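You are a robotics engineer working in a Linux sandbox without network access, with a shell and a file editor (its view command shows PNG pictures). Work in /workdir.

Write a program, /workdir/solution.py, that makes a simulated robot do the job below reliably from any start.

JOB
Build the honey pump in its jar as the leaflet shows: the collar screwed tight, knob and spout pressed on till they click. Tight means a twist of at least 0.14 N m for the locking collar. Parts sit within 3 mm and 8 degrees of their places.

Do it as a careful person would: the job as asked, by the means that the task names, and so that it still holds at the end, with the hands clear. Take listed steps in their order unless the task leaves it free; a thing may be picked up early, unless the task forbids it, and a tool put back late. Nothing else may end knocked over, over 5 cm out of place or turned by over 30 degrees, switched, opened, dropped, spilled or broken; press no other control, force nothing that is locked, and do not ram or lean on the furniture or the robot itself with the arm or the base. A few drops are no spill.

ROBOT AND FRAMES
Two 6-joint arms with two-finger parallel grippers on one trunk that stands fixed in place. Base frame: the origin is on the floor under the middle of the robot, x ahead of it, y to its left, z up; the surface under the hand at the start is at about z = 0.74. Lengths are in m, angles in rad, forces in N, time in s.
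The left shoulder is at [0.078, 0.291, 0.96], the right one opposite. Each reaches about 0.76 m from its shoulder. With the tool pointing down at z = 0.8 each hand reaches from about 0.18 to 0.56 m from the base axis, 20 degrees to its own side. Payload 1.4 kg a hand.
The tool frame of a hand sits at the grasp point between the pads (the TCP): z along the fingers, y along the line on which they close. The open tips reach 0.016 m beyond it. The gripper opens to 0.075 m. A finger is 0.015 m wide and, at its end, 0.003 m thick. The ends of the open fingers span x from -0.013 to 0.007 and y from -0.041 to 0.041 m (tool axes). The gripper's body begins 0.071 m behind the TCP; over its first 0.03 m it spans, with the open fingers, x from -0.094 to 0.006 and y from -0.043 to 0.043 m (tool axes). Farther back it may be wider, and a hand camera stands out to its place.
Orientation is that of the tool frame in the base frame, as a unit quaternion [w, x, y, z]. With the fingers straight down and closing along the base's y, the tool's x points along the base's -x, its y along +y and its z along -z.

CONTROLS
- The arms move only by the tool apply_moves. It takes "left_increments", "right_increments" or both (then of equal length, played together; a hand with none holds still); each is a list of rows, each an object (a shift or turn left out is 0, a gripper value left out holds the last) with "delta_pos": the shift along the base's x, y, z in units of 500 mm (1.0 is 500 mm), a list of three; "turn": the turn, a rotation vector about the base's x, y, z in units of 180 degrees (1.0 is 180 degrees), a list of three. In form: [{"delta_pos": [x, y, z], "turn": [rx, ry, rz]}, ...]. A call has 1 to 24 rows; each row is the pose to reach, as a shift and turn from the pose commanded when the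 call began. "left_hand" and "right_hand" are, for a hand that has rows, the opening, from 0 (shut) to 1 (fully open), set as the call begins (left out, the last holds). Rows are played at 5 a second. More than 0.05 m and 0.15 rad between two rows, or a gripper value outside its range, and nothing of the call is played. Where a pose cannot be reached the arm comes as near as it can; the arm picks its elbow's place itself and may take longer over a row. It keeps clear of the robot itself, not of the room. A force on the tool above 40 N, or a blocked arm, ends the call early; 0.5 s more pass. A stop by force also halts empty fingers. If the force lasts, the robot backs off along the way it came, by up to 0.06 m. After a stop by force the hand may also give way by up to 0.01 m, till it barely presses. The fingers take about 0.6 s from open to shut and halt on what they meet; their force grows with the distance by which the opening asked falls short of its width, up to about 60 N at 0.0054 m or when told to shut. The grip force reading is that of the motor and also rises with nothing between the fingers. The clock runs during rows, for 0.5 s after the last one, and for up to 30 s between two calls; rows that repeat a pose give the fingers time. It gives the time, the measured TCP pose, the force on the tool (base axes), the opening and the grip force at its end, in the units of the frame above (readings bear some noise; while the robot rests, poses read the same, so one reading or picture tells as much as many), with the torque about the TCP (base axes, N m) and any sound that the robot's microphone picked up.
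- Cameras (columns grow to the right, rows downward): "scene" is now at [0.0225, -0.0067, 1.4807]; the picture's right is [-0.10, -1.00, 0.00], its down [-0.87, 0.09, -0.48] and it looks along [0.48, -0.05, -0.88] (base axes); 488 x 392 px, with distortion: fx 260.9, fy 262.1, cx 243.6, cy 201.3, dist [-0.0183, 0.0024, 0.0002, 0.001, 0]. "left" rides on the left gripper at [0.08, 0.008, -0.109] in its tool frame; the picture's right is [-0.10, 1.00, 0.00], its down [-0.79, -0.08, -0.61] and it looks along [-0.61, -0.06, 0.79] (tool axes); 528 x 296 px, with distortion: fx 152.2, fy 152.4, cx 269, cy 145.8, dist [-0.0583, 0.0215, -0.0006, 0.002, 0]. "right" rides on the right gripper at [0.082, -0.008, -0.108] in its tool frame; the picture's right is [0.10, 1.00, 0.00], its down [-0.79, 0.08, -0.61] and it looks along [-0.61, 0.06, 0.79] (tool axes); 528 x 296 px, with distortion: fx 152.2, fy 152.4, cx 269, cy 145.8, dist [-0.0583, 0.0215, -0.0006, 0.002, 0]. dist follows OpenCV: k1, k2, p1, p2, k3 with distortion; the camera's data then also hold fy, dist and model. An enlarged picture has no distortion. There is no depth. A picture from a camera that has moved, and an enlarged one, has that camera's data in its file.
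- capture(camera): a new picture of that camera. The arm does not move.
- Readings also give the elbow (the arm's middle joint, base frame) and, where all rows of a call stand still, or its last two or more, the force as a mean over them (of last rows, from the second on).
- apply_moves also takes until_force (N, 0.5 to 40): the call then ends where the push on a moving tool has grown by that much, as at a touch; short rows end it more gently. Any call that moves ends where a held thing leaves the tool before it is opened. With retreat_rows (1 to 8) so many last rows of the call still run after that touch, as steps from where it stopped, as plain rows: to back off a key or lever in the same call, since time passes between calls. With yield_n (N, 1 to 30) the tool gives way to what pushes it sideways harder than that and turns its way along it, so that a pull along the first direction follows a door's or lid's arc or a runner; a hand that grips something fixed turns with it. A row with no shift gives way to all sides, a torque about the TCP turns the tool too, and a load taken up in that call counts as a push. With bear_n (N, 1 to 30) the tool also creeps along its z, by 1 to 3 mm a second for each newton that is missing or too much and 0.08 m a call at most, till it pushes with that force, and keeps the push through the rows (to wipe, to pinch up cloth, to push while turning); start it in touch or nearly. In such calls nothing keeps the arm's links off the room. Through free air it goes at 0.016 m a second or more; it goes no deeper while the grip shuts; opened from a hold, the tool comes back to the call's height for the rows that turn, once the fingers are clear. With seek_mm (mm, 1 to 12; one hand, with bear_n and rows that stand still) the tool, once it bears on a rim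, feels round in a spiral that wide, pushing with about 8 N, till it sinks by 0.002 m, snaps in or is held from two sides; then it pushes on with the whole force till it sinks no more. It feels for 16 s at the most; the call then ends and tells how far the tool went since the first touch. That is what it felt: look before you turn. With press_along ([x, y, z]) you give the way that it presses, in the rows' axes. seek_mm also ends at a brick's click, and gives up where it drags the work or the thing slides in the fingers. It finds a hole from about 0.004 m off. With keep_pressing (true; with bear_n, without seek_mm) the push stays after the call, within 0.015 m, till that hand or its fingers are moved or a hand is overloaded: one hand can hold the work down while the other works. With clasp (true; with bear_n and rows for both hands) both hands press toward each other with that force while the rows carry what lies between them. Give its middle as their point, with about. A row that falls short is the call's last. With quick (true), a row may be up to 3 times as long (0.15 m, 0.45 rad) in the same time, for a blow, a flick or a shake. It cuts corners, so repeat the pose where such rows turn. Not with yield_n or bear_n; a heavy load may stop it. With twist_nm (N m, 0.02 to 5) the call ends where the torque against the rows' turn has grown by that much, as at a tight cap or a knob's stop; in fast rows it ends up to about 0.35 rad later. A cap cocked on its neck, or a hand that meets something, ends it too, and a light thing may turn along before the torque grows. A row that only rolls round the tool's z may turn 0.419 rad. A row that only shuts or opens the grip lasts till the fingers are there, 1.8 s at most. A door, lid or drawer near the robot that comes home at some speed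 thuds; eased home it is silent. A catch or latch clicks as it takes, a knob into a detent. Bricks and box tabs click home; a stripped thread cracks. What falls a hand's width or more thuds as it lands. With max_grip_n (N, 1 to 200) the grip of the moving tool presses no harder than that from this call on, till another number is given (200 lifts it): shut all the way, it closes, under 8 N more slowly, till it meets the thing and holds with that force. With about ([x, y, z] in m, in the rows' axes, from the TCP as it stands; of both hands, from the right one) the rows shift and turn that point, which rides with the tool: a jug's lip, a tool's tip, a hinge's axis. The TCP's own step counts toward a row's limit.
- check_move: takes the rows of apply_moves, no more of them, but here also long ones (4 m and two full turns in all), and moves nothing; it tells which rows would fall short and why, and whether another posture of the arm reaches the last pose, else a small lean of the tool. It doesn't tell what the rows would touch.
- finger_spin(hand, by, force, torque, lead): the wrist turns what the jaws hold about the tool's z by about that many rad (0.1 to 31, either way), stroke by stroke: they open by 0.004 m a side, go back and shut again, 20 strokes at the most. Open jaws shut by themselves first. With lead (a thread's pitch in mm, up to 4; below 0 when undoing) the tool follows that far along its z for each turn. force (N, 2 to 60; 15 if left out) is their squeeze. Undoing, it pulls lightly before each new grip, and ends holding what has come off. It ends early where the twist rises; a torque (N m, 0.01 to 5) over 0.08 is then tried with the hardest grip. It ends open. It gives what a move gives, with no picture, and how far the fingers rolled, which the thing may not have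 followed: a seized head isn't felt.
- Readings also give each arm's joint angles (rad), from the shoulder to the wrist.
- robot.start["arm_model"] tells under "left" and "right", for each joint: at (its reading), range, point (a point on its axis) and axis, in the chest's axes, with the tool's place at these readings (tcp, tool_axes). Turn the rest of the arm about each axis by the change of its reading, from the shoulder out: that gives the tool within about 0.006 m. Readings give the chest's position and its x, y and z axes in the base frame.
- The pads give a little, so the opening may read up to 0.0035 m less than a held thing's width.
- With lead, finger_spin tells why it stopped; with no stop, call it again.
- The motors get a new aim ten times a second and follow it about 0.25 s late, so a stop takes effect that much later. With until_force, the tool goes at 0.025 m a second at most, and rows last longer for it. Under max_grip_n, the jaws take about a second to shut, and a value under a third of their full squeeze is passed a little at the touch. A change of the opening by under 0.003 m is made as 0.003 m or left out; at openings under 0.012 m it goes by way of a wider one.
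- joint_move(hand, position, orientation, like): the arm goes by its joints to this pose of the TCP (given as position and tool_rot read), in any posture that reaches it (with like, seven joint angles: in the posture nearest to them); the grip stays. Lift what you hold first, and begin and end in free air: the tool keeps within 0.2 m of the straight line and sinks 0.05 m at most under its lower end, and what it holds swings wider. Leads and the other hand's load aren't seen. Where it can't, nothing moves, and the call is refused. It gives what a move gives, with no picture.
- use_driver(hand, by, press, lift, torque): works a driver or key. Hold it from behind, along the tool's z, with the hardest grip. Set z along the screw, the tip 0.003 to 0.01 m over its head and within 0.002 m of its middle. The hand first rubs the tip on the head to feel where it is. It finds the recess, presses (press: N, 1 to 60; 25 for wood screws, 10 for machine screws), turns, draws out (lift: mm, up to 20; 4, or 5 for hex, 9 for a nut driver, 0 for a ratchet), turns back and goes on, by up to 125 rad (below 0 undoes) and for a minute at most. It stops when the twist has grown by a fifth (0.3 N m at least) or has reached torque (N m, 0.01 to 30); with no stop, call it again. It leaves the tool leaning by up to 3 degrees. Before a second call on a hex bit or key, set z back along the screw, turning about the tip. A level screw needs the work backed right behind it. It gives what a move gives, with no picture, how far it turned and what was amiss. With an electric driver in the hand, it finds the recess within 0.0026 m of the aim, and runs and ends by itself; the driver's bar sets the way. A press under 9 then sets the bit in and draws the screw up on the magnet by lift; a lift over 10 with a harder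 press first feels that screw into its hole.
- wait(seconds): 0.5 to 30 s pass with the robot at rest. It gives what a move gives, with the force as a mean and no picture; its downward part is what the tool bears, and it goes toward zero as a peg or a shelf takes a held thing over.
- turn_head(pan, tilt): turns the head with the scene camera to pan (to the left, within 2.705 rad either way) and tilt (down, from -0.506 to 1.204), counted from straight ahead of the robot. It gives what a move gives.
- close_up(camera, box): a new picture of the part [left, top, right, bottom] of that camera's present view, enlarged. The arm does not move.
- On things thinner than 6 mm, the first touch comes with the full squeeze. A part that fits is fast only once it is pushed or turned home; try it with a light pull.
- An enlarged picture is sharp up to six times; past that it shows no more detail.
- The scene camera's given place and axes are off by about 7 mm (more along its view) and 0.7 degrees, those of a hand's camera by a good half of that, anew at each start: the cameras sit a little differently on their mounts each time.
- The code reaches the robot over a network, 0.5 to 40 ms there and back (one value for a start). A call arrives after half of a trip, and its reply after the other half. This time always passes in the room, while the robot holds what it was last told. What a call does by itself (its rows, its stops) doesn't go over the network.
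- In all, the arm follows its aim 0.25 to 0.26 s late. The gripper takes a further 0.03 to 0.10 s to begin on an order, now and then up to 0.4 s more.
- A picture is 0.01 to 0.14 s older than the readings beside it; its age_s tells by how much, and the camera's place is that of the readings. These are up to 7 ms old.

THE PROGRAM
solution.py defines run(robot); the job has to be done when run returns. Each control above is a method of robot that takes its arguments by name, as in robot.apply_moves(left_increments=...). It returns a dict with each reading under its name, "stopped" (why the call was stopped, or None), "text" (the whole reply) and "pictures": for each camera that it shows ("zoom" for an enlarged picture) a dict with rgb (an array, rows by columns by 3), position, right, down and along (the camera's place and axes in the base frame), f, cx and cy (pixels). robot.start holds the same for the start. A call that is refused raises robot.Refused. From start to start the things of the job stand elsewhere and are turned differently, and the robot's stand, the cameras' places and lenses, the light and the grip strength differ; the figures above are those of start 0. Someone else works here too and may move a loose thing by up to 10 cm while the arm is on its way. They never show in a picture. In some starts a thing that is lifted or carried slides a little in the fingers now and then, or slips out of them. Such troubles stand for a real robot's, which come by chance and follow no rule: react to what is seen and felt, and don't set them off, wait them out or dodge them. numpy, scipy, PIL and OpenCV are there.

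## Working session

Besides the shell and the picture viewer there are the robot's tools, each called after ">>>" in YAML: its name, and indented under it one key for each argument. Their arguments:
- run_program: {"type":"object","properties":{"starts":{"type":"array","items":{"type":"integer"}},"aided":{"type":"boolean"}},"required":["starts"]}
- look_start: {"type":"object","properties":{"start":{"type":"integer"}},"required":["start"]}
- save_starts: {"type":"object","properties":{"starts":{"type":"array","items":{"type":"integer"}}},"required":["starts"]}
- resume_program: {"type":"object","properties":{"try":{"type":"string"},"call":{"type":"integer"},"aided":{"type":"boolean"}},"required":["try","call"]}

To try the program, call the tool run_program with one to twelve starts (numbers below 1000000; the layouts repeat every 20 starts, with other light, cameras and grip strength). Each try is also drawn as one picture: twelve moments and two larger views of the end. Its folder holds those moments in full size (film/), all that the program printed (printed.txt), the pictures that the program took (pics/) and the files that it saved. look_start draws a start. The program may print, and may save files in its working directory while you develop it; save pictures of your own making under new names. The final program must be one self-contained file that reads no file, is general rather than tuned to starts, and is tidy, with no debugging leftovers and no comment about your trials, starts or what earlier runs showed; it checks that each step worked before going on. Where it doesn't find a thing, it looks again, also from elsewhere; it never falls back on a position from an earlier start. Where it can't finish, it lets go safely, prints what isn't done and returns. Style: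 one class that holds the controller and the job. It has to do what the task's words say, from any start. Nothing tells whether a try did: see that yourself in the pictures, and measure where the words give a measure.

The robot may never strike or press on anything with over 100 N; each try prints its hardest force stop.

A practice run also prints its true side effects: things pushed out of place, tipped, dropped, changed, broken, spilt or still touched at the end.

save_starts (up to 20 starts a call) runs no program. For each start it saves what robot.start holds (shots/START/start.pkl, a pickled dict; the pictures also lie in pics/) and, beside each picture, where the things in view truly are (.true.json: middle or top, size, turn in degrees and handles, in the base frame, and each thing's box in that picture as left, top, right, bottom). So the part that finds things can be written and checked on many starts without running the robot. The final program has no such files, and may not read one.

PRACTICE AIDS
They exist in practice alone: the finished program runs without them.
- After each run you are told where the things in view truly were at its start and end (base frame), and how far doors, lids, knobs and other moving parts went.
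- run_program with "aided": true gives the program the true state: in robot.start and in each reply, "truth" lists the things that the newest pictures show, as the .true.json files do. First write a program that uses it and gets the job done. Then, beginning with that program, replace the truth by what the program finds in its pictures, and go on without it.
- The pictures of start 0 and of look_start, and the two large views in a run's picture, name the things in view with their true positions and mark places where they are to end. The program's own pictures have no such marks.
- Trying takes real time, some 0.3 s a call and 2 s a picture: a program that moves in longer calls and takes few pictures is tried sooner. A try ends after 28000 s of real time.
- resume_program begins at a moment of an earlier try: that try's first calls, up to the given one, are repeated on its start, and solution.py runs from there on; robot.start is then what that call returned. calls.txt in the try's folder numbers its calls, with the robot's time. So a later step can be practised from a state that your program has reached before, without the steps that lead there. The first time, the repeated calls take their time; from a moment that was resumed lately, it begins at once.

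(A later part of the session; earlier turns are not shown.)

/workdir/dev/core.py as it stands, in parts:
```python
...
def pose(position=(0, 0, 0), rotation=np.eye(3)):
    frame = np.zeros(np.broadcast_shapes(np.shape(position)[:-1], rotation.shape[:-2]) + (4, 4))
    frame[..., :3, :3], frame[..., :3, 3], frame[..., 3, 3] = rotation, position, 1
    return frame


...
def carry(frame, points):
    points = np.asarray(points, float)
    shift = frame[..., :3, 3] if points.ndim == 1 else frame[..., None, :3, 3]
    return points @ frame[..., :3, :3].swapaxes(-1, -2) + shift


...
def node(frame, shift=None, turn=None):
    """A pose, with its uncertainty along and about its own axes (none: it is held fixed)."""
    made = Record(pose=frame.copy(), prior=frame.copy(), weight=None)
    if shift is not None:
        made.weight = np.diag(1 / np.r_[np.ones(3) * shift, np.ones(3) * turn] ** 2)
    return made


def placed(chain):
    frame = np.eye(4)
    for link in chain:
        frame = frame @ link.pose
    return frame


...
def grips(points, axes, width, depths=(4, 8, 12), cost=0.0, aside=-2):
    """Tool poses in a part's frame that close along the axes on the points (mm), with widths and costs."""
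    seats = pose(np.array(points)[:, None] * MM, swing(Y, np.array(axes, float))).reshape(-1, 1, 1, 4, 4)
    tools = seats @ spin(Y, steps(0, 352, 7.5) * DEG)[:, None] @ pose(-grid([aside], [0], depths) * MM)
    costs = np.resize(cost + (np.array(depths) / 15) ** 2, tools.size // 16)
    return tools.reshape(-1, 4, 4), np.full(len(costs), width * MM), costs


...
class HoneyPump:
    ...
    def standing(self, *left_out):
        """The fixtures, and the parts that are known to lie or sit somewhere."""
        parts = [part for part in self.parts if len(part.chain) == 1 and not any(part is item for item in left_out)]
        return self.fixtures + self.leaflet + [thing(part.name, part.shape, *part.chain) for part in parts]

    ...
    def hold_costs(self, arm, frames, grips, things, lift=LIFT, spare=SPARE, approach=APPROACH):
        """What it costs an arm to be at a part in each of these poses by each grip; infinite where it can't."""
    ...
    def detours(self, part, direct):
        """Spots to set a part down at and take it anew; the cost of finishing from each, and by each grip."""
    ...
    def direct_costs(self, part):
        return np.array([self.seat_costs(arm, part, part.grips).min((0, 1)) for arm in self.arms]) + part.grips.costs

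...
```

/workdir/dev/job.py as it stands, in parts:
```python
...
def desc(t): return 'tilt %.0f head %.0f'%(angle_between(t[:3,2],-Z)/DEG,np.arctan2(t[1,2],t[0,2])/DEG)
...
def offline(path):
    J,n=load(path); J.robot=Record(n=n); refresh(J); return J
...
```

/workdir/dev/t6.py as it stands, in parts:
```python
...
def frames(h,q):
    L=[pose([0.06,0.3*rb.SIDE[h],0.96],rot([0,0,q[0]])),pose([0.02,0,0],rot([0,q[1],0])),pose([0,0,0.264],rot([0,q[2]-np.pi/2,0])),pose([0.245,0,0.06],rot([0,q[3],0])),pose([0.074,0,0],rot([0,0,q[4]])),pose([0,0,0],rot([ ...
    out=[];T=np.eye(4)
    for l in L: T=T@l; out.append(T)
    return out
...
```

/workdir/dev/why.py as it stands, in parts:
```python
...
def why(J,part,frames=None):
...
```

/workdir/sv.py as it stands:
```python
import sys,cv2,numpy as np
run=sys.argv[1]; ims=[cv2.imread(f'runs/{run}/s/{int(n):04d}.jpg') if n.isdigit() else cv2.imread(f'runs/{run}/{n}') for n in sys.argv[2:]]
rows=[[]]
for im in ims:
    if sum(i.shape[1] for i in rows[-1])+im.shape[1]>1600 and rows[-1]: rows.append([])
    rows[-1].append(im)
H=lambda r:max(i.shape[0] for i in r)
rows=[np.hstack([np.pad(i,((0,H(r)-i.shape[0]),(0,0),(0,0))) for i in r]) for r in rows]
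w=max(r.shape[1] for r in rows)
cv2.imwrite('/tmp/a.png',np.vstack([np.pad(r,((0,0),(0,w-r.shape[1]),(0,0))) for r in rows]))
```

```bash
cd /workdir && n=$(grep "DONE install_ring" runs/068_start154/log.txt | tr -d '[]' | cut -d' ' -f1); ./lg 068_start154 $n 2000 170 | grep -v "survey\|route\|glide 3" | head -150
```

```text
[736] watch ring 0.76 [-0.2 18.9 121.] [-0.04 -0.01 1.] [0.72 0.75 0.81]
[736] DONE install_ring t=916
[745] confirm knob right 0.70 agree 0.74 1.6/-0 [-0. 0.2 14.9 -33.6 -174. -1.3]
[745] plan knob left [15.65 1.51] w 38.0 tilt 60 head -22 at [-128.2 -318. 8.9] [-0. 0. -1.] 12s
[752] confirm knob left 0.07 agree 0.51 1.9/-0 [0.5 0. -0. -0. -0. -0.]
[754] line_up 1 [-2.5 2.1 -3.2] -> [1.1 0.1 1.3]
[757] line_up 2 [-0.3 2.2 -0.8] -> [0.7 0.5 -1.3]
[759] grasp 38.0 -> [37.6 36.8] 53N
[764] measure knob slip [-0.8 0.1 0.3 0.4 0.1 -0.7] at [-129.5 -315.7 47.2] [-0.4 -0.1] agree [0.77 0.]
[766] !! ['stopped in row 12 (left hand): the held thing left the tool; the commanded pose is now the measured one'] 
[767] TROUBLE install_knob RuntimeError('the knob slipped out of the fingers') send < drive < follow < travel < set_down < bring < install
[799] confirm knob left 0.65 agree 0.72 344.8/-0 [-0.3 -0.1 -0. -0. -0. 3.]
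[799] plan knob left [14.76 0.85] w 38.0 tilt 52 head -59 at [-144.2 27.1 22.9] [-0. 0. -1.] 11s
[804] confirm knob left 0.17 agree 0.59 344.8/-0 [-0.2 0. 0. 0. -0. -0.]
[806] line_up 1 [2.4 1. 2.] -> [0.7 1.8 0.4]
[809] grasp 38.0 -> [37.4 36.8] 53N
[814] measure knob slip [-0.4 -0.2 0.4 -0. -1.4 0.] at [-146.3 27.6 64.5] [0.4 -0.6] agree [0.7 0.7]
[820] set_down True [-149.8 47.5 19.5] [-0.17 -0.99 0.02] (np.float64(inf),)
[825] confirm knob left 0.58 agree 0.66 355.1/-90 [-0.8 -0.1 -0.4 1.3 -0.7 60.]
[825] plan knob left [4.96 1.5] w 38.0 tilt 40 head 64 at [-150.3 47.9 18.9] [-0.15 -0.99 0.] 0s
[831] confirm knob left 0.50 agree 0.45 354.8/-90 [-0.1 -0.5 0.2 -0.4 0.1 -0.]
[834] line_up 2 [-2.7 0.3 -1.9] -> [0.6 -1.5 1.]
[836] line_up 1 [0.8 -1. 3.1] -> [0.9 -0.5 0.]
[838] grasp 38.0 -> [37.6 37.] 51N
[839] !! ['stopped in row 7 (left hand): the held thing left the tool; the commanded pose is now the measured one'] 
[840] TROUBLE install_knob RuntimeError('the knob slipped out of the fingers') send < drive < glide < lift < bring < install
[872] confirm knob left 0.62 agree 0.70 322.2/-0 [-0.2 -0.1 -0. -0. -0. 0.]
[872] plan knob left [14.72 1.04] w 38.0 tilt 60 head 2 at [-149.1 4.1 22.9] [-0. 0. -1.] 12s
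[877] confirm knob left -0.04 agree 0.01 GONE
[877] TROUBLE install_knob RuntimeError('the knob was not where it had been') pick < bring < install
[909] confirm knob left 0.53 agree 0.75 259.0/-0 [-0. 0. -0. -0. 0. -0.]
[909] plan knob left [14.92 0.82] w 38.0 tilt 52 head -31 at [-84.5 -61.8 22.9] [0. 0. -1.] 13s
[914] confirm knob left -0.05 agree 0.59 259.2/-0 [0.1 -0. -0. 0. -0. -0.]
[918] line_up 2 [1.8 -2. 1.2] -> [1.6 0.4 -1.4]
[920] grasp 38.0 -> [37.2 36.8] 51N
[925] measure knob slip [-2.1 -1.8 2.3 0.2 -2. -0.3] at [-85.8 -62.4 64.9] [1. -1.] agree [0.81 0.]
[931] set_down True [-143.5 60.1 16.9] [-0.17 -0.99 -0.01] (np.float64(inf),)
[936] confirm knob left 0.59 agree 0.68 367.6/-90 [4.5 -3.2 0.5 -0.2 2.3 -63.4]
[936] plan knob left [5.08 0.94] w 38.0 tilt 18 head 43 at [-148.6 60.4 18.9] [-0.21 -0.98 -0.] 0s
[941] confirm knob left 0.28 agree 0.50 367.7/-90 [-0.2 -0.2 -0.2 0. -0. -0.]
[945] grasp 38.0 -> [37.4 36.8] 52N
[950] measure knob slip [-1.9 -0.2 4.9 -0. 0.2 0.1] at [-144.1 57.2 60.1] [-12.4 -55.9] agree [0.64 0.]
[954] put knob left tilt 75 head 1 11.0 cost 3.8
[960] look left LOCK 0.00 tilt 75 head 2 moved [0. 0. 0. 0. 0. 0.] sd 1.0 0.23 kit 0.00 0.00 n 0 [-0.57 0.42 1.95 -0.48 0.6 -0.19]
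[963] measure knob slip [2.7 0.2 -4.2 -0.1 -0.6 0.4] at [-4.3 19.6 190.7] [-0.3 -1.1] agree [0.58 0.34 0.] host [0.8 19.2 84.2] [0. 0. 1.]
[972] line_up 8 [-0.7 0.9 -1.1] -> [-1.3 1.4 -1.1]
[975] look left LOCK 0.21 tilt 74 head 1 moved [0. 0. 0. 0. 0. 0.] sd 1.1 0.23 kit 0.02 0.00 n 14 [-0.57 0.47 1.97 -0.54 0.59 -0.21]
[978] measure knob slip [-0.5 -0.2 0.7 0.3 0.1 -1.3] at [0.3 20.5 173.4] [-0.1 1.3] agree [0.56 0.56 0.] host [0.9 18.1 83.4] [0. -0. 1.]
[984] line_up 6 [-0.7 2.6 0.] -> [-0.5 -0.1 0.6]
[986] look left LOCK 0.18 tilt 74 head 1 moved [0. 0. 0. 0. 0. 0.] sd 1.1 0.23 kit 0.07 0.00 n 21 [-0.58 0.47 1.95 -0.53 0.59 -0.19]
[989] measure knob slip [-0.1 0.1 -0.4 -0.1 0.7 0.5] at [0.1 17.9 174.1] [0.6 -0.5] agree [0.61 0.55 0.] host [1. 17.7 83.2] [0. 0.02 1.]
[997] line_up 8 [-1.1 -1.2 0.8] -> [-0. 1.2 2.8]
[999] look left LOCK 0.18 tilt 75 head 2 moved [0. 0. 0. 0. 0. 0.] sd 1.1 0.23 kit 0.00 0.00 n 2 [-0.57 0.47 1.96 -0.56 0.59 -0.19]
[1002] measure knob slip [-0.1 -0.1 0.6 0. -0.3 -0.2] at [1.9 20.2 176.1] [-0.4 0.4] agree [0.61 0.54 0.] host [0.9 17.3 83.2] [0.01 0.01 1.]
[1010] line_up 8 [0.4 1.8 2.8] -> [0.1 -2.1 0.6]
[1012] !! ['the left tool went since the first touch: [-0.0004, 0.0001, -0.005]', 'stopped in row 2 (left hand): it sank and bears again, or is held from two sides; the c
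[1019] measure knob slip [0.5 -0.1 -0.8 0.1 0.1 -0.4] at [7.3 17.2 162.3] [-4.6 2.8] agree [0.59 0.66 0.] host [1. 17.3 83.] [0.08 0.02 1.]
[1019] LOWER knob True 9.0 [-0.2 -1.5 -5.4]
[1020] in, offset [0.7 -1.3 -6.1] helpers 1
[1022] shove 13 True [0.7 -1. 4.] [0.2 -0.6 0.1] F [-3.3, 0.2, 5.1]
[1024] shove 16 True [0.8 -0.6 3.8] [0.2 -0.5 -0.] F [-2.6, 0.4, 4.2]
[1026] shove 19 True [0.8 -0.6 3.6] [0.2 -0.5 -0.] F [-3.0, 0.2, 4.2]
[1028] !! ['heard: snap'] 
[1028] shove 22 True [0.5 -0.5 2.1] [0.1 -0.1 0.1] F [-4.6, 1.2, 4.1]
[1037] watch knob 0.67 [1.4 19.7 158.6] [-0.01 0.01 1.] [0.65 0.71 0.]
[1037] TROUBLE install_knob RuntimeError('the knob is not home') leave < install
[1048] watch knob 0.42 [5.7 18.5 154.1] [-0.05 0.01 1.] [0.63 0.22]
[1053] watch knob 0.66 [0.6 19.5 157.9] [0.03 -0.01 1.] [0.75 0.57]
[1053] plan knob left [3.41 0.66] w 38.0 tilt 36 head -29 at [0.6 19.5 157.9] [0.03 -0.01 1.] 0s
[1059] watch knob 0.78 [-0.5 20.2 158.4] [0.05 -0.02 1.] [0.77 0.8]
[1063] grasp 38.0 -> [37.2 36.6] 51N
[1068] measure knob slip [-0.8 -0.4 0.9 0. -0.7 -0.] at [-3.1 21.1 177.9] [3.7 -1.7] agree [0.67 0.89]
[1072] put knob left tilt 38 head 1 11.0 cost 2.5
[1080] measure knob slip [0.2 0.4 -0.2 0.3 0.3 -0.3] at [-1.2 20. 177.8] [2.8 -0.5] agree [0.57 0.65 0.86] host [1.2 18.2 83.2] [0.11 0.03 0.99]
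[1088] line_up 8 [-11.4 -0.5 5.1] -> [-0.2 0.2 -0.6]
[1094] measure knob slip [-0.2 0.1 -1.3 0.1 2.4 -0.1] at [7.4 20.2 172.2] [2.7 0.1] agree [0.69 0.64 0.74] host [1.5 19.5 83.9] [0.07 0.01 1.]
[1096] in, offset [1.4 1.4 -8.8] helpers 1
[1098] shove 13 True [1. 1.8 1.4] [0.1 -0.9 -0.] F [-4.9, 1.4, 5.5]
[1100] shove 16 True [0.8 1.6 1.6] [0.2 -1. 0.1] F [-5.3, 1.1, 1.6]
[1102] shove 19 True [0.8 1.8 1.4] [0.3 -0.9 0.2] F [-4.7, 2.4, 2.3]
[1104] shove 22 True [0.8 1.6 1.6] [0.1 -1. 0.4] F [-4.0, 0.3, 3.0]
[1106] shove 25 True [0.4 1.5 1.5] [0.2 -0.9 0.4] F [-5.5, 1.6, 3.6]
[1108] shove 28 True [0.8 1.3 1.8] [0.2 -1. 0.3] F [-3.5, 0.7, 4.9]
[1110] shove 31 True [0.8 1.2 1.8] [0.1 -1.1 0.4] F [-3.5, 0.0, 4.0]
[1112] shove 31 True [3.3 -0.1 2.7] [0. -1. 0.5] F [-3.4, 0.4, 2.6]
[1114] shove 31 True [1.8 2.4 2.4] [-0.5 -1.7 0.3] F [-4.2, 1.5, 0.8]
[1116] shove 31 True [6.1 -0.1 3.1] [-0.8 -1.7 0.4] F [-5.1, 0.7, 3.3]
[1118] shove 31 True [4.4 0.9 2.9] [0.3 -2. 0.5] F [-4.4, 0.5, 2.5]
[1124] look left LOCK 0.45 tilt 50 head 0 moved [0.4 0.1 0.2 0. 0.1 0.] sd 1.1 0.22 kit 0.45 0.00 n 45 [-0.49 0.6 1.24 0.49 0.38 -0.4]
[1127] watch knob 0.44 [3.8 20.5 156.5] [-0.02 -0.03 1.] [0.68 0.2 0.45]
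[1127] TROUBLE install_knob RuntimeError('the knob is not home') leave < install
[1138] watch knob 0.47 [5.3 21.1 151.3] [0.01 0. 1.] [0.11 0.82]
[1143] watch knob 0.67 [-0.2 19.6 157.4] [0.04 -0.01 1.] [0.71 0.62]
[1143] plan knob left [3.41 0.67] w 38.0 tilt 35 head -14 at [-0.2 19.6 157.4] [0.04 -0.01 1.] 0s
[1149] watch knob 0.77 [-1.4 19.6 158.4] [0.06 -0.01 1.] [0.82 0.69]
[1151] line_up 1 [5.4 -0.3 1.7] -> [-0.2 0.9 -0.2]
[1158] line_up 6 [-1.7 -1.4 -1.4] -> [0.5 -0.2 1.2]
[1160] grasp 38.0 -> [37.4 36.8] 52N
[1165] measure knob slip [-0.2 -0.2 0.7 -0.7 -0.3 0.6] at [-1.8 18. 177.2] [3.9 -1.8] agree [0.66 0.65]
[1169] put knob left tilt 38 head 0 11.0 cost 2.4
[1177] measure knob slip [-0. 0. -0.1 -0.3 0.3 0.3] at [0. 19.3 177.5] [3.3 -0.4] agree [0.58 0.6 0.77] host [0.2 20.3 87.8] [-0.01 -0.01 1.]
[1180] in, offset [-2.7 0.4 -11.4] helpers 1
[1182] shove 13 True [-2.2 0.6 -3.4] [0.1 0.4 0.4] F [1.9, -0.2, 5.2]
[1184] shove 16 True [-2.1 1.3 -3.8] [-0.1 0. 0.3] F [-1.0, -0.3, 4.6]
[1186] shove 19 True [-1.8 1.7 -3.8] [-0. 0.1 0.1] F [-1.8, 0.4, 3.2]
[1188] shove 22 True [-1.2 1.7 -4.1] [0.2 0.5 0.1] F [-3.1, 0.2, 1.2]
[1190] shove 25 True [-0.8 1.5 -3.3] [0.1 0.3 0.2] F [1.0, -1.6, 5.1]
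[1192] shove 28 True [-0.1 1.8 -4.3] [0.2 0.1 0.2] F [-1.4, 1.4, 4.3]
[1194] shove 31 True [0.8 1.7 -3.9] [0.1 0. 0.3] F [-1.4, -0.7, 5.3]
[1196] shove 31 True [2. 2.1 -2.] [0.1 -0.3 0.9] F [-2.4, 1.1, 0.1]
[1198] shove 31 True [-1.7 0.1 -2.6] [0.2 -0.3 0.4] F [1.2, 0.2, 1.1]
[1200] shove 31 True [0.3 -1.4 -3.7] [0.1 -0.2 0.2] F [-1.6, 1.0, -1.5]
[1202] shove 31 True [0.4 2.6 -3.2] [0.6 -0.5 0.5] F [-0.9, 0.6, 1.7]
[1211] watch knob 0.73 [-1.4 20.4 159.] [0.05 0.01 1.] [0.79 0.68 0.7]
[1211] plan knob left [3.4 0.68] w 38.0 tilt 35 head -32 at [-1.4 20.4 159.] [0.05 0.01 1.] 0s
[1218] watch knob 0.80 [-0.5 20.9 158.4] [0.06 -0.01 1.] [0.79 0.81]
[1222] line_up 3 [1.3 2.7 4.7] -> [-0.6 -0.9 0.8]
[1226] line_up 3 [-0.8 -1.9 -1.3] -> [-0.8 0.7 1.9]
[1228] grasp 38.0 -> [37.2 36.8] 54N
[1230] shove 13 True [-1.3 3.2 -2.9] [0.3 0.2 0.5] F [0.1, 0.4, 3.5]
[1232] shove 16 True [-1.1 2.7 -2.9] [0.4 0.1 0.5] F [-1.3, 1.6, 3.8]
[1234] shove 19 True [-0.4 2.4 -2.3] [0.7 0.1 0.5] F [-0.4, -0.7, 2.7]
[1236] shove 22 True [-0.5 2. -2.9] [0.4 -0.2 0.4] F [-0.4, -0.4, 2.7]
[1238] shove 25 True [-0.2 3. -2.5] [0.1 -0.3 0.5] F [2.0, 0.6, 3.9]
[1240] shove 28 True [0.2 2.5 -2.6] [-0. -0.1 0.3] F [0.1, -0.7, 3.1]
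[1242] !! ['stopped in row 9 (left hand): the arm was blocked; the commanded pose is now the measured one'] 
[1243] shove 31 False [1.3 2.5 -3.2] [-0. -0.4 0.3] F [-1.4, 0.4, 0.2]
[1250] watch knob 0.75 [-0.1 20. 158.2] [0.05 -0.02 1.] [0.78 0.7]
[1250] TROUBLE install_knob RuntimeError('the knob has not clicked') install
[1260] watch knob 0.81 [0.1 20. 158.] [0.06 -0.02 1.] [0.8 0.83]
[1260] plan knob left [3.86 0.83] w 38.0 tilt 42 head 19 at [0.1 20. 158.] [0.06 -0.02 1.] 0s
[1266] watch knob 0.81 [0.7 19.8 157.8] [0.04 0. 1.] [0.79 0.96]
[1268] line_up 1 [-1.4 -1. -4.1] -> [-0.5 0.1 2.8]
[1270] line_up 1 [-0.7 -0.6 4.9] -> [0.4 -0.3 1.3]
[1272] grasp 38.0 -> [37.4 36.8] 52N
[1274] shove 13 True [0.4 -0.8 -2.6] [-0.3 -0.1 0.] F [-0.8, -1.1, 2.2]
[1276] shove 16 True [-0.2 -1.3 -2.9] [0. -0.2 0.1] F [0.2, -0.3, 3.6]
[1278] shove 19 True [-0.7 -1.9 -2.9] [0. -0.3 0.2] F [0.1, 1.8, 0.9]
[1280] shove 22 True [-0.4 -2.1 -2.5] [-0. -0.5 0.] F [2.4, -2.3, 3.5]
[1282] shove 25 True [0.1 -0.1 -2.7] [-0.2 -0.6 0.2] F [3.1, -2.6, 3.2]
[1284] shove 28 True [0.7 -1.1 -3.2] [0.2 -0.3 0.1] F [1.8, -0.7, 2.4]
[1286] !! ['stopped in row 9 (left hand): the arm was blocked; the commanded pose is now the measured one'] 
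[1287] shove 31 False [2. 0.1 -3.9] [0.4 -0.5 0.4] F [-0.8, 0.8, 0.2]
[1294] watch knob 0.71 [0.3 20.4 158.4] [0.03 0. 1.] [0.71 0.]
[1294] TROUBLE install_knob RuntimeError('the knob has not clicked') install
[1304] watch knob 0.83 [0.5 21.1 158.3] [0.07 -0.03 1.] [0.84 0.81]
[1304] plan knob left [3.96 0.68] w 38.0 tilt 49 head -61 at [0.5 21.1 158.3] [0.07 -0.03 1.] 0s
[1310] watch knob 0.66 [1. 21.3 158.1] [0.03 -0.03 1.] [0.63 0.7]
[1313] line_up 1 [-2. 0.4 2.5] -> [1.1 -0.8 0.1]
[1315] grasp 38.0 -> [37.4 36.8] 53N
```

```bash
cd /workdir && export OMP_NUM_THREADS=1 OPENBLAS_NUM_THREADS=1 && cat dev/why.py | head -50; ls runs/068_start1003/s | tail -8; cp runs/068_start1003/s/0785.jpg /tmp/a.jpg; ./lg 068_start148 0 2000 170 | grep -n "collar" | head -60
```

```text
import sys; sys.path.insert(0,'/workdir/dev')
from dummy import *
def staged(L,name):
    """a dummy with everything before this part in place"""
    J=Dummy(L); J.find_kit()
    for p in J.parts: p.chain=(node(J.real[p.name]),)
    for p in J.parts:
        if p.name==name: return J,p
        p.chain=() if p.seat.shades else (node(J.rest_pose(p)),); p.done=True
        if p.name=='collar': p.chain[0].pose[2,3]=COLLAR_HOME
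def why(J,part,frames=None):
    frames=(placed(part.chain) if frames is None else frames)@part.symmetries; g=part.grips; things=J.standing(part)
    tools=(frames[:,None]@g.tools).reshape(-1,4,4); op=np.resize(g.widths,len(tools))+SPARE
    for arm in J.arms:
        ok=tools[:,2,2]<.2; out=[ok.sum()]
        for up,back in (0,0),(LIFT,0),(0,APPROACH):
            ok&=leeway(motor_angles(arm,pose(up*Z)@tools@pose(-back*Z)))>.04; out.append(ok.sum())
        T,O=tools[ok],op[ok]; s=''
        if len(T):
            labels=[]; R=[]
            for up,back in (0,0),(LIFT/2,0),(LIFT,0),(0,APPROACH):
                U=pose(up*Z)@T@pose(-back*Z)
                for it in things:
                    R.append(np.min([clearance(U@pose(np.multiply.outer(sd*O/2,Y)),FINGER_BEADS[sd],[it]) for sd in(-1,1)],0)); labels.append(f'F{up/MM:.0f}.{back/MM:.0f}:{it.name}')
                    R.append((lambda g:np.maximum(g-.006,g/3))(clearance(U,PALM_BEADS,[it],.036))); labels.append(f'P{up/MM:.0f}.{back/MM:.0f}:{it.name}')
            fr=true_links(arm,motor_angles(arm,T))
            for it in things:
                for k,b in LIMB_BEADS.items(): R.append(clearance(fr[:,k],b,[it])-.003); labels.append(f'L{k}:{it.name}')
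            R=np.array(R); k=R.min(0).argmax()
            s=f'best room {R.min(0)[k]/MM:.1f} '+desc(T[k])+' '+' '.join(f'{n}={r/MM:.1f}' for n,r in zip(labels,R[:,k]) if r<min(3*MM,R.min(0)[k]+4*MM))+f' free {(R.min(0)>.5*MM).sum()}'
        c=J.hold_costs(arm,frames,g,things)
        print('  ',arm.name,'reach',*out,s,'final',np.isfinite(c).sum(),'direct',np.isfinite(J.seat_costs(arm,part,g).min((0,1))).sum())
if __name__=='__main__':
  for a in sys.argv[1:]:
    L,name=a.split(':'); J,p=staged(int(L),name.replace('_',' ')); print(a,where(p),'jar',(inverse(J.arms[0].foot)[:2,3]+(0.06,.3)).round(3)); why(J,p)
0748.jpg
0785.jpg
0816.jpg
0847.jpg
0878.jpg
0909.jpg
0940.jpg
0971.jpg
102:[557] confirm collar right 0.25 agree 0.57 1.3/-0 [-0. -0.3 -0.5 0.2 -0. -0.2]
103:[557] plan collar right [3.01 1.17] w 42.3 tilt 17 head -157 at [-216.8 -165.9 7.1] [0.99 -0.11 0.] 0s
104:[562] confirm collar right 0.20 agree 0.42 1.4/-0 [-0. -0. -0.1 -0. 0. -0.1]
107:[576] measure collar slip [-0.7 0. 1.6 0.1 0.7 -0.1] at [-212. -167.7 48.3] [57. -6.] agree [0.56 0.52]
108:[580] put collar right tilt 76 head -15 14.0 cost 1.4
110:[590] measure collar slip [0. 0. -0.3 -0.2 -0.2 0.7] at [0.6 18.2 169.] [0. -0.4] agree [0.44 0.53 0.] host [0.7 21.2 83.4] [0.01 0. 1.]
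113:[600] measure collar slip [0.2 -0.1 0.4 0.2 -0.6 -0.8] at [0.9 20.6 150.3] [-0.5 1.2] agree [0.48 0.49 0.] host [0.5 21.1 83.] [-0.01 -0. 1.]
114:[606] measure collar slip [0.1 0.2 -0.1 0.1 0.3 -0.4] at [-1.1 21.6 135.9] [0.3 0.5] agree [0.52 0.56 0.] host [1.1 1. 4.3] [0.1 -0.1 0.1]
116:[618] measure collar slip [-0.2 0.2 -0.1 0.2 0.9 -0.4] at [0.5 21.1 121.2] [1.2 0.4] agree [0.5 0.58 0.] host [0.7 1.1 4.3] [0.1 -0.1 -0.6]
118:[627] measure collar slip [-0.6 -0.3 0.3 -0.1 -0.4 0.6] at [5.5 20.9 119.4] [-6.1 -3.] agree [0.57 0.55 0.55] host [1.1 1.9 4.3] [0.1 -0.1 -0.6]
119:[627] LOWER collar False 9.0 [4.4 -0.8 3.1]
120:[634] measure collar slip [0.6 0.2 -0.2 0.2 -0.2 -0.5] at [-2.1 22.1 131.4] [0.7 1.4] agree [0.53 0.57 0.] host [0.9 1.7 4.3] [0.1 -0.1 -1.1]
122:[643] measure collar slip [-0.4 0. -0.1 -0. 0.6 0.3] at [0.9 21.2 120.8] [0.6 -0.3] agree [0.48 0.55 0.] host [0.8 1.6 4.2] [0.1 -0.1 -1.1]
124:[652] measure collar slip [0.5 -0. -0.7 -0.1 0.3 0.2] at [5.1 22.1 119.] [-5.6 -3.6] agree [0.57 0.54 0.51] host [0.8 1.3 4.2] [0.1 -0.1 -0.3]
125:[652] LOWER collar False 9.0 [4.4 1. 2.7]
126:[659] measure collar slip [0. 0. 0.6 0.1 -0.7 -0.3] at [-1.5 21.8 131.5] [0.1 1.1] agree [0.56 0.54 0.] host [0.8 1.7 4.2] [0.1 -0.1 -0.7]
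128:[668] measure collar slip [-0.3 0. -0.3 -0. 0.3 0.1] at [0.4 21.7 121.2] [0.4 0.2] agree [0.51 0.57 0.] host [1. 1.7 4.2] [0.1 -0.1 -0.2]
130:[677] measure collar slip [1.6 -0.1 -1.2 -0.1 -0.5 0.7] at [4.4 23.6 118.3] [-6.2 -3.8] agree [0.51 0.54 0.97] host [0.9 1.1 4.3] [0.1 -0.1 0.]
131:[677] LOWER collar False 9.0 [3.7 2.7 2.]
132:[684] measure collar slip [-0.6 0.2 0.5 0.3 0. -0.9] at [-1. 21.5 131.4] [1. 1.4] agree [0.52 0.55 0.] host [0.6 0.6 4.3] [0.1 -0.1 0.1]
134:[694] measure collar slip [-0.1 0. -0.6 -0.1 1. 0.1] at [-0.6 20.1 120.1] [1. -0.3] agree [0.51 0.55 0.] host [0.7 0.4 4.2] [0.1 -0.1 0.1]
136:[702] measure collar slip [0.1 -0.1 -0.2 -0.1 -0.1 0.] at [0.5 20.1 120.4] [0. 0.1] agree [0.5 0.55 0.] host [0.5 0.9 4.2] [0.1 -0.1 -1.]
138:[711] measure collar slip [1.1 -0.3 -0.4 -0.1 -0.9 0.7] at [6.4 21.9 118.9] [-7.5 -4.5] agree [0.51 0.54 0.74] host [1.5 0.7 4.2] [0.1 -0.1 -0.6]
139:[711] LOWER collar False 9.0 [5. 1.4 2.6]
140:[712] TROUBLE install_collar RuntimeError('the collar did not go in') put < install
142:[731] confirm collar right 0.36 agree 0.69 95.1/0 [-1.2 -1.6 27.4 25.5 177.8 0.]
143:[731] plan collar right [2.57 0.95] w 42.3 tilt 15 head 96 at [-145.1 -81.7 21.1] [0.17 -0.98 -0.] 0s
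144:[736] confirm collar right 0.33 agree 0.59 95.0/0 [0. -0. 0.3 -0.1 0. 0.1]
146:[745] measure collar slip [-1. 0.4 2. -0.1 -3.1 0.3] at [-141.7 -82.8 64.4] [9.6 -56.4] agree [0.66 0.72]
147:[749] put collar right tilt 72 head -16 14.0 cost 1.4
149:[755] measure collar slip [-0.4 -0.1 1. 0.3 0. -0.8] at [-0.9 19.3 164.5] [1. 1.4] agree [0.65 0.] host [0.4 21.8 84.3] [-0.04 0. 1.]
151:[761] measure collar slip [-0.1 0.2 0. -0. -0.3 0.1] at [-2.4 21.4 149.8] [-0.2 0.1] agree [0.71 0.] host [0.3 20.8 83.] [-0.03 0. 1.]
153:[768] measure collar slip [0.8 -0.1 -0.3 0. 3.1 0.1] at [1.3 22.8 117.3] [0.2 -2.7] agree [0.66 0.] host [0.3 21.1 82.9] [-0.02 0. 1.]
154:[768] LOWER collar True 9.0 [2.8 0.2 -27.6]
155:[771] measure collar slip [-0.1 -0.2 0.1 -0. -0.2 -0.] at [1.6 22.4 117.6] [-0.1 -2.6] agree [0.67 0.] host [1.7 0.5 4.3] [0.1 -0.1 -1.8]
157:[778] measure collar slip [-0.2 0.2 0.1 -0. -0.5 0.1] at [2.8 20.5 120.9] [-0.5 0.3] agree [0.67 0.] host [1.9 0. 4.2] [0.1 -0.1 -1.]
159:[784] measure collar slip [-0.8 -0.6 0.8 -0.3 -0.7 0.9] at [3.7 18.7 122.7] [-0.7 -0.6] agree [0.69 0.] host [2.2 0.1 4.3] [0.1 -0.1 -1.5]
161:[789] measure collar slip [-0.2 -0. 0.1 -0.1 -0.2 0.2] at [2.5 19.8 121.] [-0.4 -0.3] agree [0.7 0.] host [2.2 -0.1 4.3] [0.1 -0.1 -1.5]
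163:[797] watch collar 0.72 [1.5 19.5 101.5] [-0.05 0.02 1.] [0.72 0.62]
164:[797] DONE install_collar t=1094
178:[876] watch collar 0.69 [0.3 20. 95.6] [-0.02 0. 1.] [0.69 0.]
179:[876] DONE tighten_collar t=1298
```

View /workdir/runs/068_start1003/film.png

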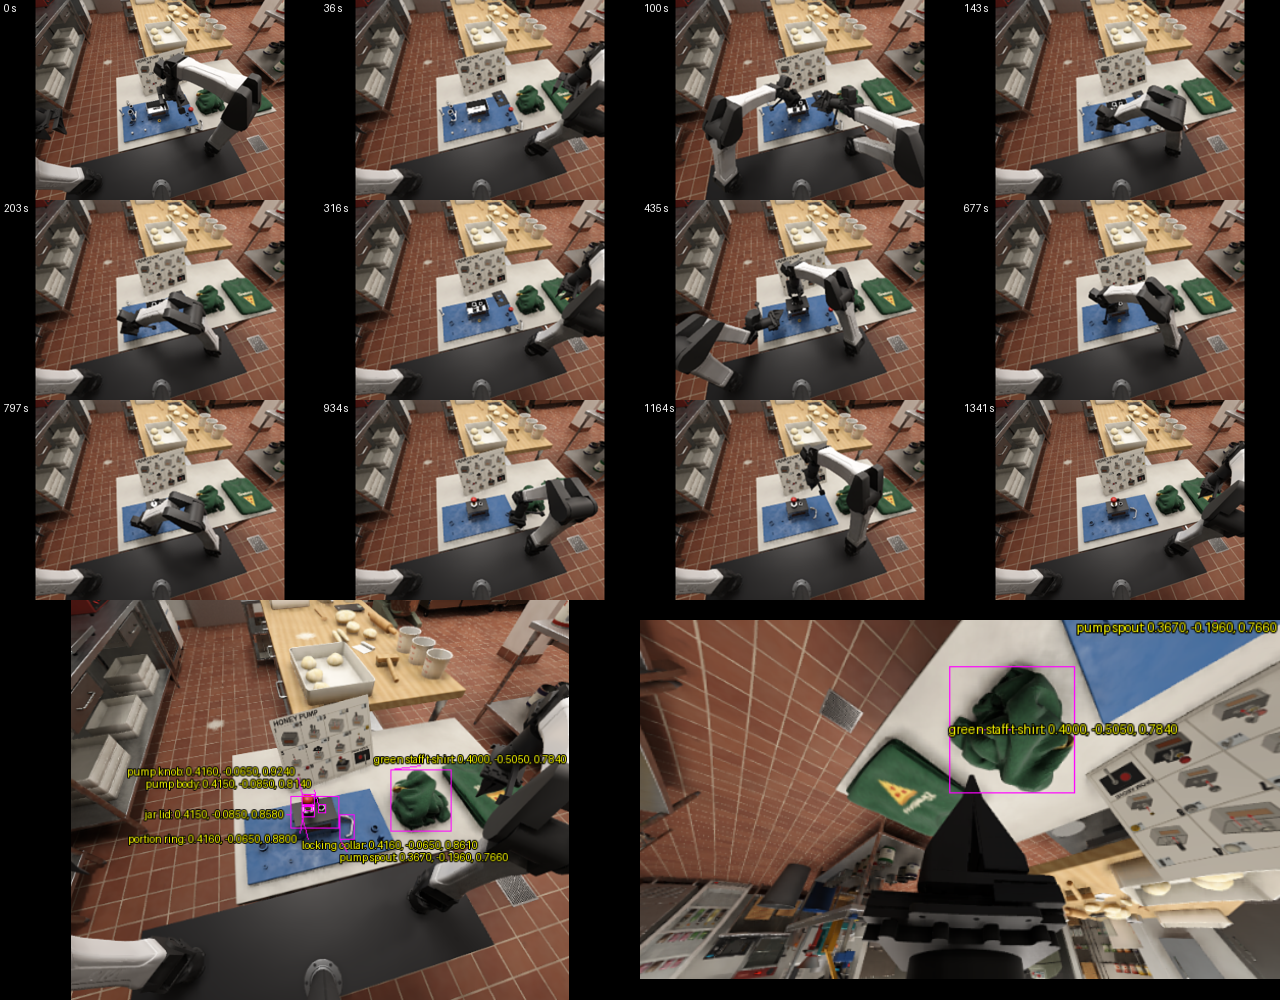

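```bash
cd /workdir/dev && export OMP_NUM_THREADS=1 OPENBLAS_NUM_THREADS=1 && cat > /tmp/w1.py <<'E'
import sys; sys.path.insert(0,'/workdir/dev')
from why import *
J=offline('068_start1003/knob'); p=J.kit.spout
p.chain=node(pose(np.array([-8.6,-114.8,15.5])*MM,rot(np.array([103.2,-23.1,-17.7])*DEG))),
why(J,p)
things=J.standing(p); frames=placed(p.chain)@p.symmetries
c=np.array([J.hold_costs(a,frames,p.grips,things)[0] for a in J.arms]); d=J.direct_costs(p); spots,by_spot,by_grip=J.detours(p,d)
print('spots',len(spots),np.isfinite(by_spot).sum(),'grips onward',np.isfinite(by_grip).sum(1),'of',c.shape)
for side in 0,1:
    for k in np.flatnonzero(np.isfinite(c[side]))[::3]:
        print(side,k,'w %.1f'%(p.grips.widths[k]/MM),(carry(p.grips.tools[k],8*MM*Z)/MM).round(),desc(frames[0]@p.grips.tools[k]),'%.1f %.1f'%(c[side,k],by_grip[side,k]))
print(carry(placed(p.chain),np.array([(0,0,-15),(0,0,8),(-1,0,25),(-28,0,35.7),(-66,0,36),(-78,0,18)])*MM)/MM)
print(np.unique(p.grips.widths,return_counts=True))
E
python3 /tmp/w1.py
```

```text
   left reach 1669 436 426 363 best room -4.6 tilt 47 head -11 F0.0:board=-4.6 free 0 final 0 direct 4
   right reach 1669 393 366 320 best room 8.3 tilt 23 head 65  free 20 final 46 direct 39
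spots 288 144 grips onward [238 234] of (2, 2690)
1 705 w 25.0 [ 0.  1. 11.] tilt 54 head 79 6.0 inf
1 711 w 25.0 [ 1.  2. 11.] tilt 34 head 92 2.7 inf
1 771 w 25.0 [ 0. -3.  8.] tilt 53 head 65 5.6 inf
1 774 w 25.0 [ 0.  2. 11.] tilt 45 head 65 1.0 inf
1 777 w 25.0 [ 0. -2.  9.] tilt 30 head 65 1.5 inf
1 840 w 25.0 [-0.  2. 11.] tilt 47 head 47 6.0 inf
1 1435 w 25.0 [2. 3. 6.] tilt 33 head 130 8.5 inf
1 1496 w 25.0 [-1. -2.  7.] tilt 14 head 156 12.0 inf
1 1499 w 25.0 [1. 3. 6.] tilt 17 head 129 2.9 inf
1 1502 w 25.0 [-0. -2.  6.] tilt 27 head 99 8.7 inf
1 1505 w 25.0 [1. 3. 7.] tilt 34 head 92 1.9 inf
1 1569 w 25.0 [0. 3. 6.] tilt 23 head 65 5.5 inf
1 1572 w 25.0 [0. 4. 7.] tilt 38 head 65 9.6 inf
1 1907 w 10.6 [-29.   4.  36.] tilt 17 head 92 7.5 inf
1 2412 w 10.6 [-52.   4.  36.] tilt 15 head 65 7.2 inf
1 2418 w 10.6 [-50.   4.  36.] tilt 27 head 123 8.1 inf
[[  -2.4245 -101.7019   19.412 ]
 [ -11.8936 -121.7856   13.4136]
 [ -19.797  -136.2037    8.9801]
 [ -48.6243 -134.0337    6.1936]
 [ -83.1198 -118.0917    6.1211]
 [ -86.5635  -97.257    10.8174]]
(array([0.0106, 0.025 ]), array([1081, 1609]))
```

```bash
cd /workdir && ./lg 068_start148 575 800 200 | grep -v "route\|^\[[0-9]*\] measure" | cut -c1-170 | head -50; python3 sv.py 068_start148 618 627 634 768
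```

```text
[580] put collar right tilt 76 head -15 14.0 cost 1.4
[587] look right LOCK 0.00 tilt 76 head -15 moved [0. 0. 0. 0. 0. 0.] sd 1.0 0.24 kit 0.00 0.00 n 0 [0.71 0.24 2.26 -0.45 -0.92 0.43]
[594] line_up 3 [0.7 -1.6 -0.9] -> [-0.5 -0.4 -0.5]
[597] look right LOCK 0.46 tilt 76 head -16 moved [-0.5 0.3 -0.4 -0. -0.1 0.] sd 1.0 0.24 kit 0.42 0.00 n 98 [0.72 0.31 2.28 -0.53 -0.94 0.43]
[612] line_up 5 [-1.4 1.3 0.1] -> [-0. 0.2 0.3]
[620] !! ['the right tool went since the first touch: [0.0, -0.0004, 0.0008]'] 
[627] LOWER collar False 9.0 [4.4 -0.8 3.1]
[638] line_up 3 [-2.3 -0.7 -4.3] -> [-0.3 0.1 -0.7]
[645] !! ['the right tool went since the first touch: [-0.0003, 0.0004, 0.0009]'] 
[652] LOWER collar False 9.0 [4.4 1. 2.7]
[663] line_up 3 [-0.7 -1.1 -3.9] -> [-0.1 0.3 -0.2]
[670] !! ['the right tool went since the first touch: [-0.0003, 0.0008, 0.0013]'] 
[677] LOWER collar False 9.0 [3.7 2.7 2.]
[688] line_up 3 [-2. -0.6 -4.4] -> [-0.5 -0. -0.8]
[697] line_up 3 [-1. 0. -1.2] -> [-0. -0.1 -1.2]
[704] !! ['the right tool went since the first touch: [0.0002, 0.0003, 0.0016]'] 
[711] LOWER collar False 9.0 [5. 1.4 2.6]
[712] TROUBLE install_collar RuntimeError('the collar did not go in') put < install
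[721] set_down True [-138.5 -108.4 21.7] [-0.17 0.99 0.01] ()
[731] confirm collar right 0.36 agree 0.69 95.1/0 [-1.2 -1.6 27.4 25.5 177.8 0.]
[731] plan collar right [2.57 0.95] w 42.3 tilt 15 head 96 at [-145.1 -81.7 21.1] [0.17 -0.98 -0.] 0s
[736] confirm collar right 0.33 agree 0.59 95.0/0 [0. -0. 0.3 -0.1 0. 0.1]
[740] grasp 42.3 -> [41.5 41.1] 52N
[749] put collar right tilt 72 head -16 14.0 cost 1.4
[754] look right LOCK 0.00 tilt 71 head -16 moved [-0.2 0.1 -0. -0. -0. -0.] sd 0.9 0.24 kit 0.00 0.00 n 0 [0.68 0.25 2.18 -0.27 -0.87 0.49]
[757] line_up 1 [-0.5 -1.6 -3.3] -> [-0.3 0. -2.3]
[763] !! ['the right tool went since the first touch: [-0.0023, -0.0049, -0.03]', 'stopped in row 2 (right hand): it sank and bears again, or is held from two sides; the 
[768] LOWER collar True 9.0 [2.8 0.2 -27.6]
[775] line_up 4 [-0.5 2. -3.7] -> [0.3 0. -0.9]
[781] line_up 3 [0.8 0.7 -0.4] -> [0.3 0.4 1.2]
[786] line_up 2 [1.3 -1.2 1.4] -> [-0.2 -0.4 -0.6]
[791] in, offset [0.8 -0.4 -10.7] helpers 0
[797] watch collar 0.72 [1.5 19.5 101.5] [-0.05 0.02 1.] [0.72 0.62]
[797] DONE install_collar t=1094
```

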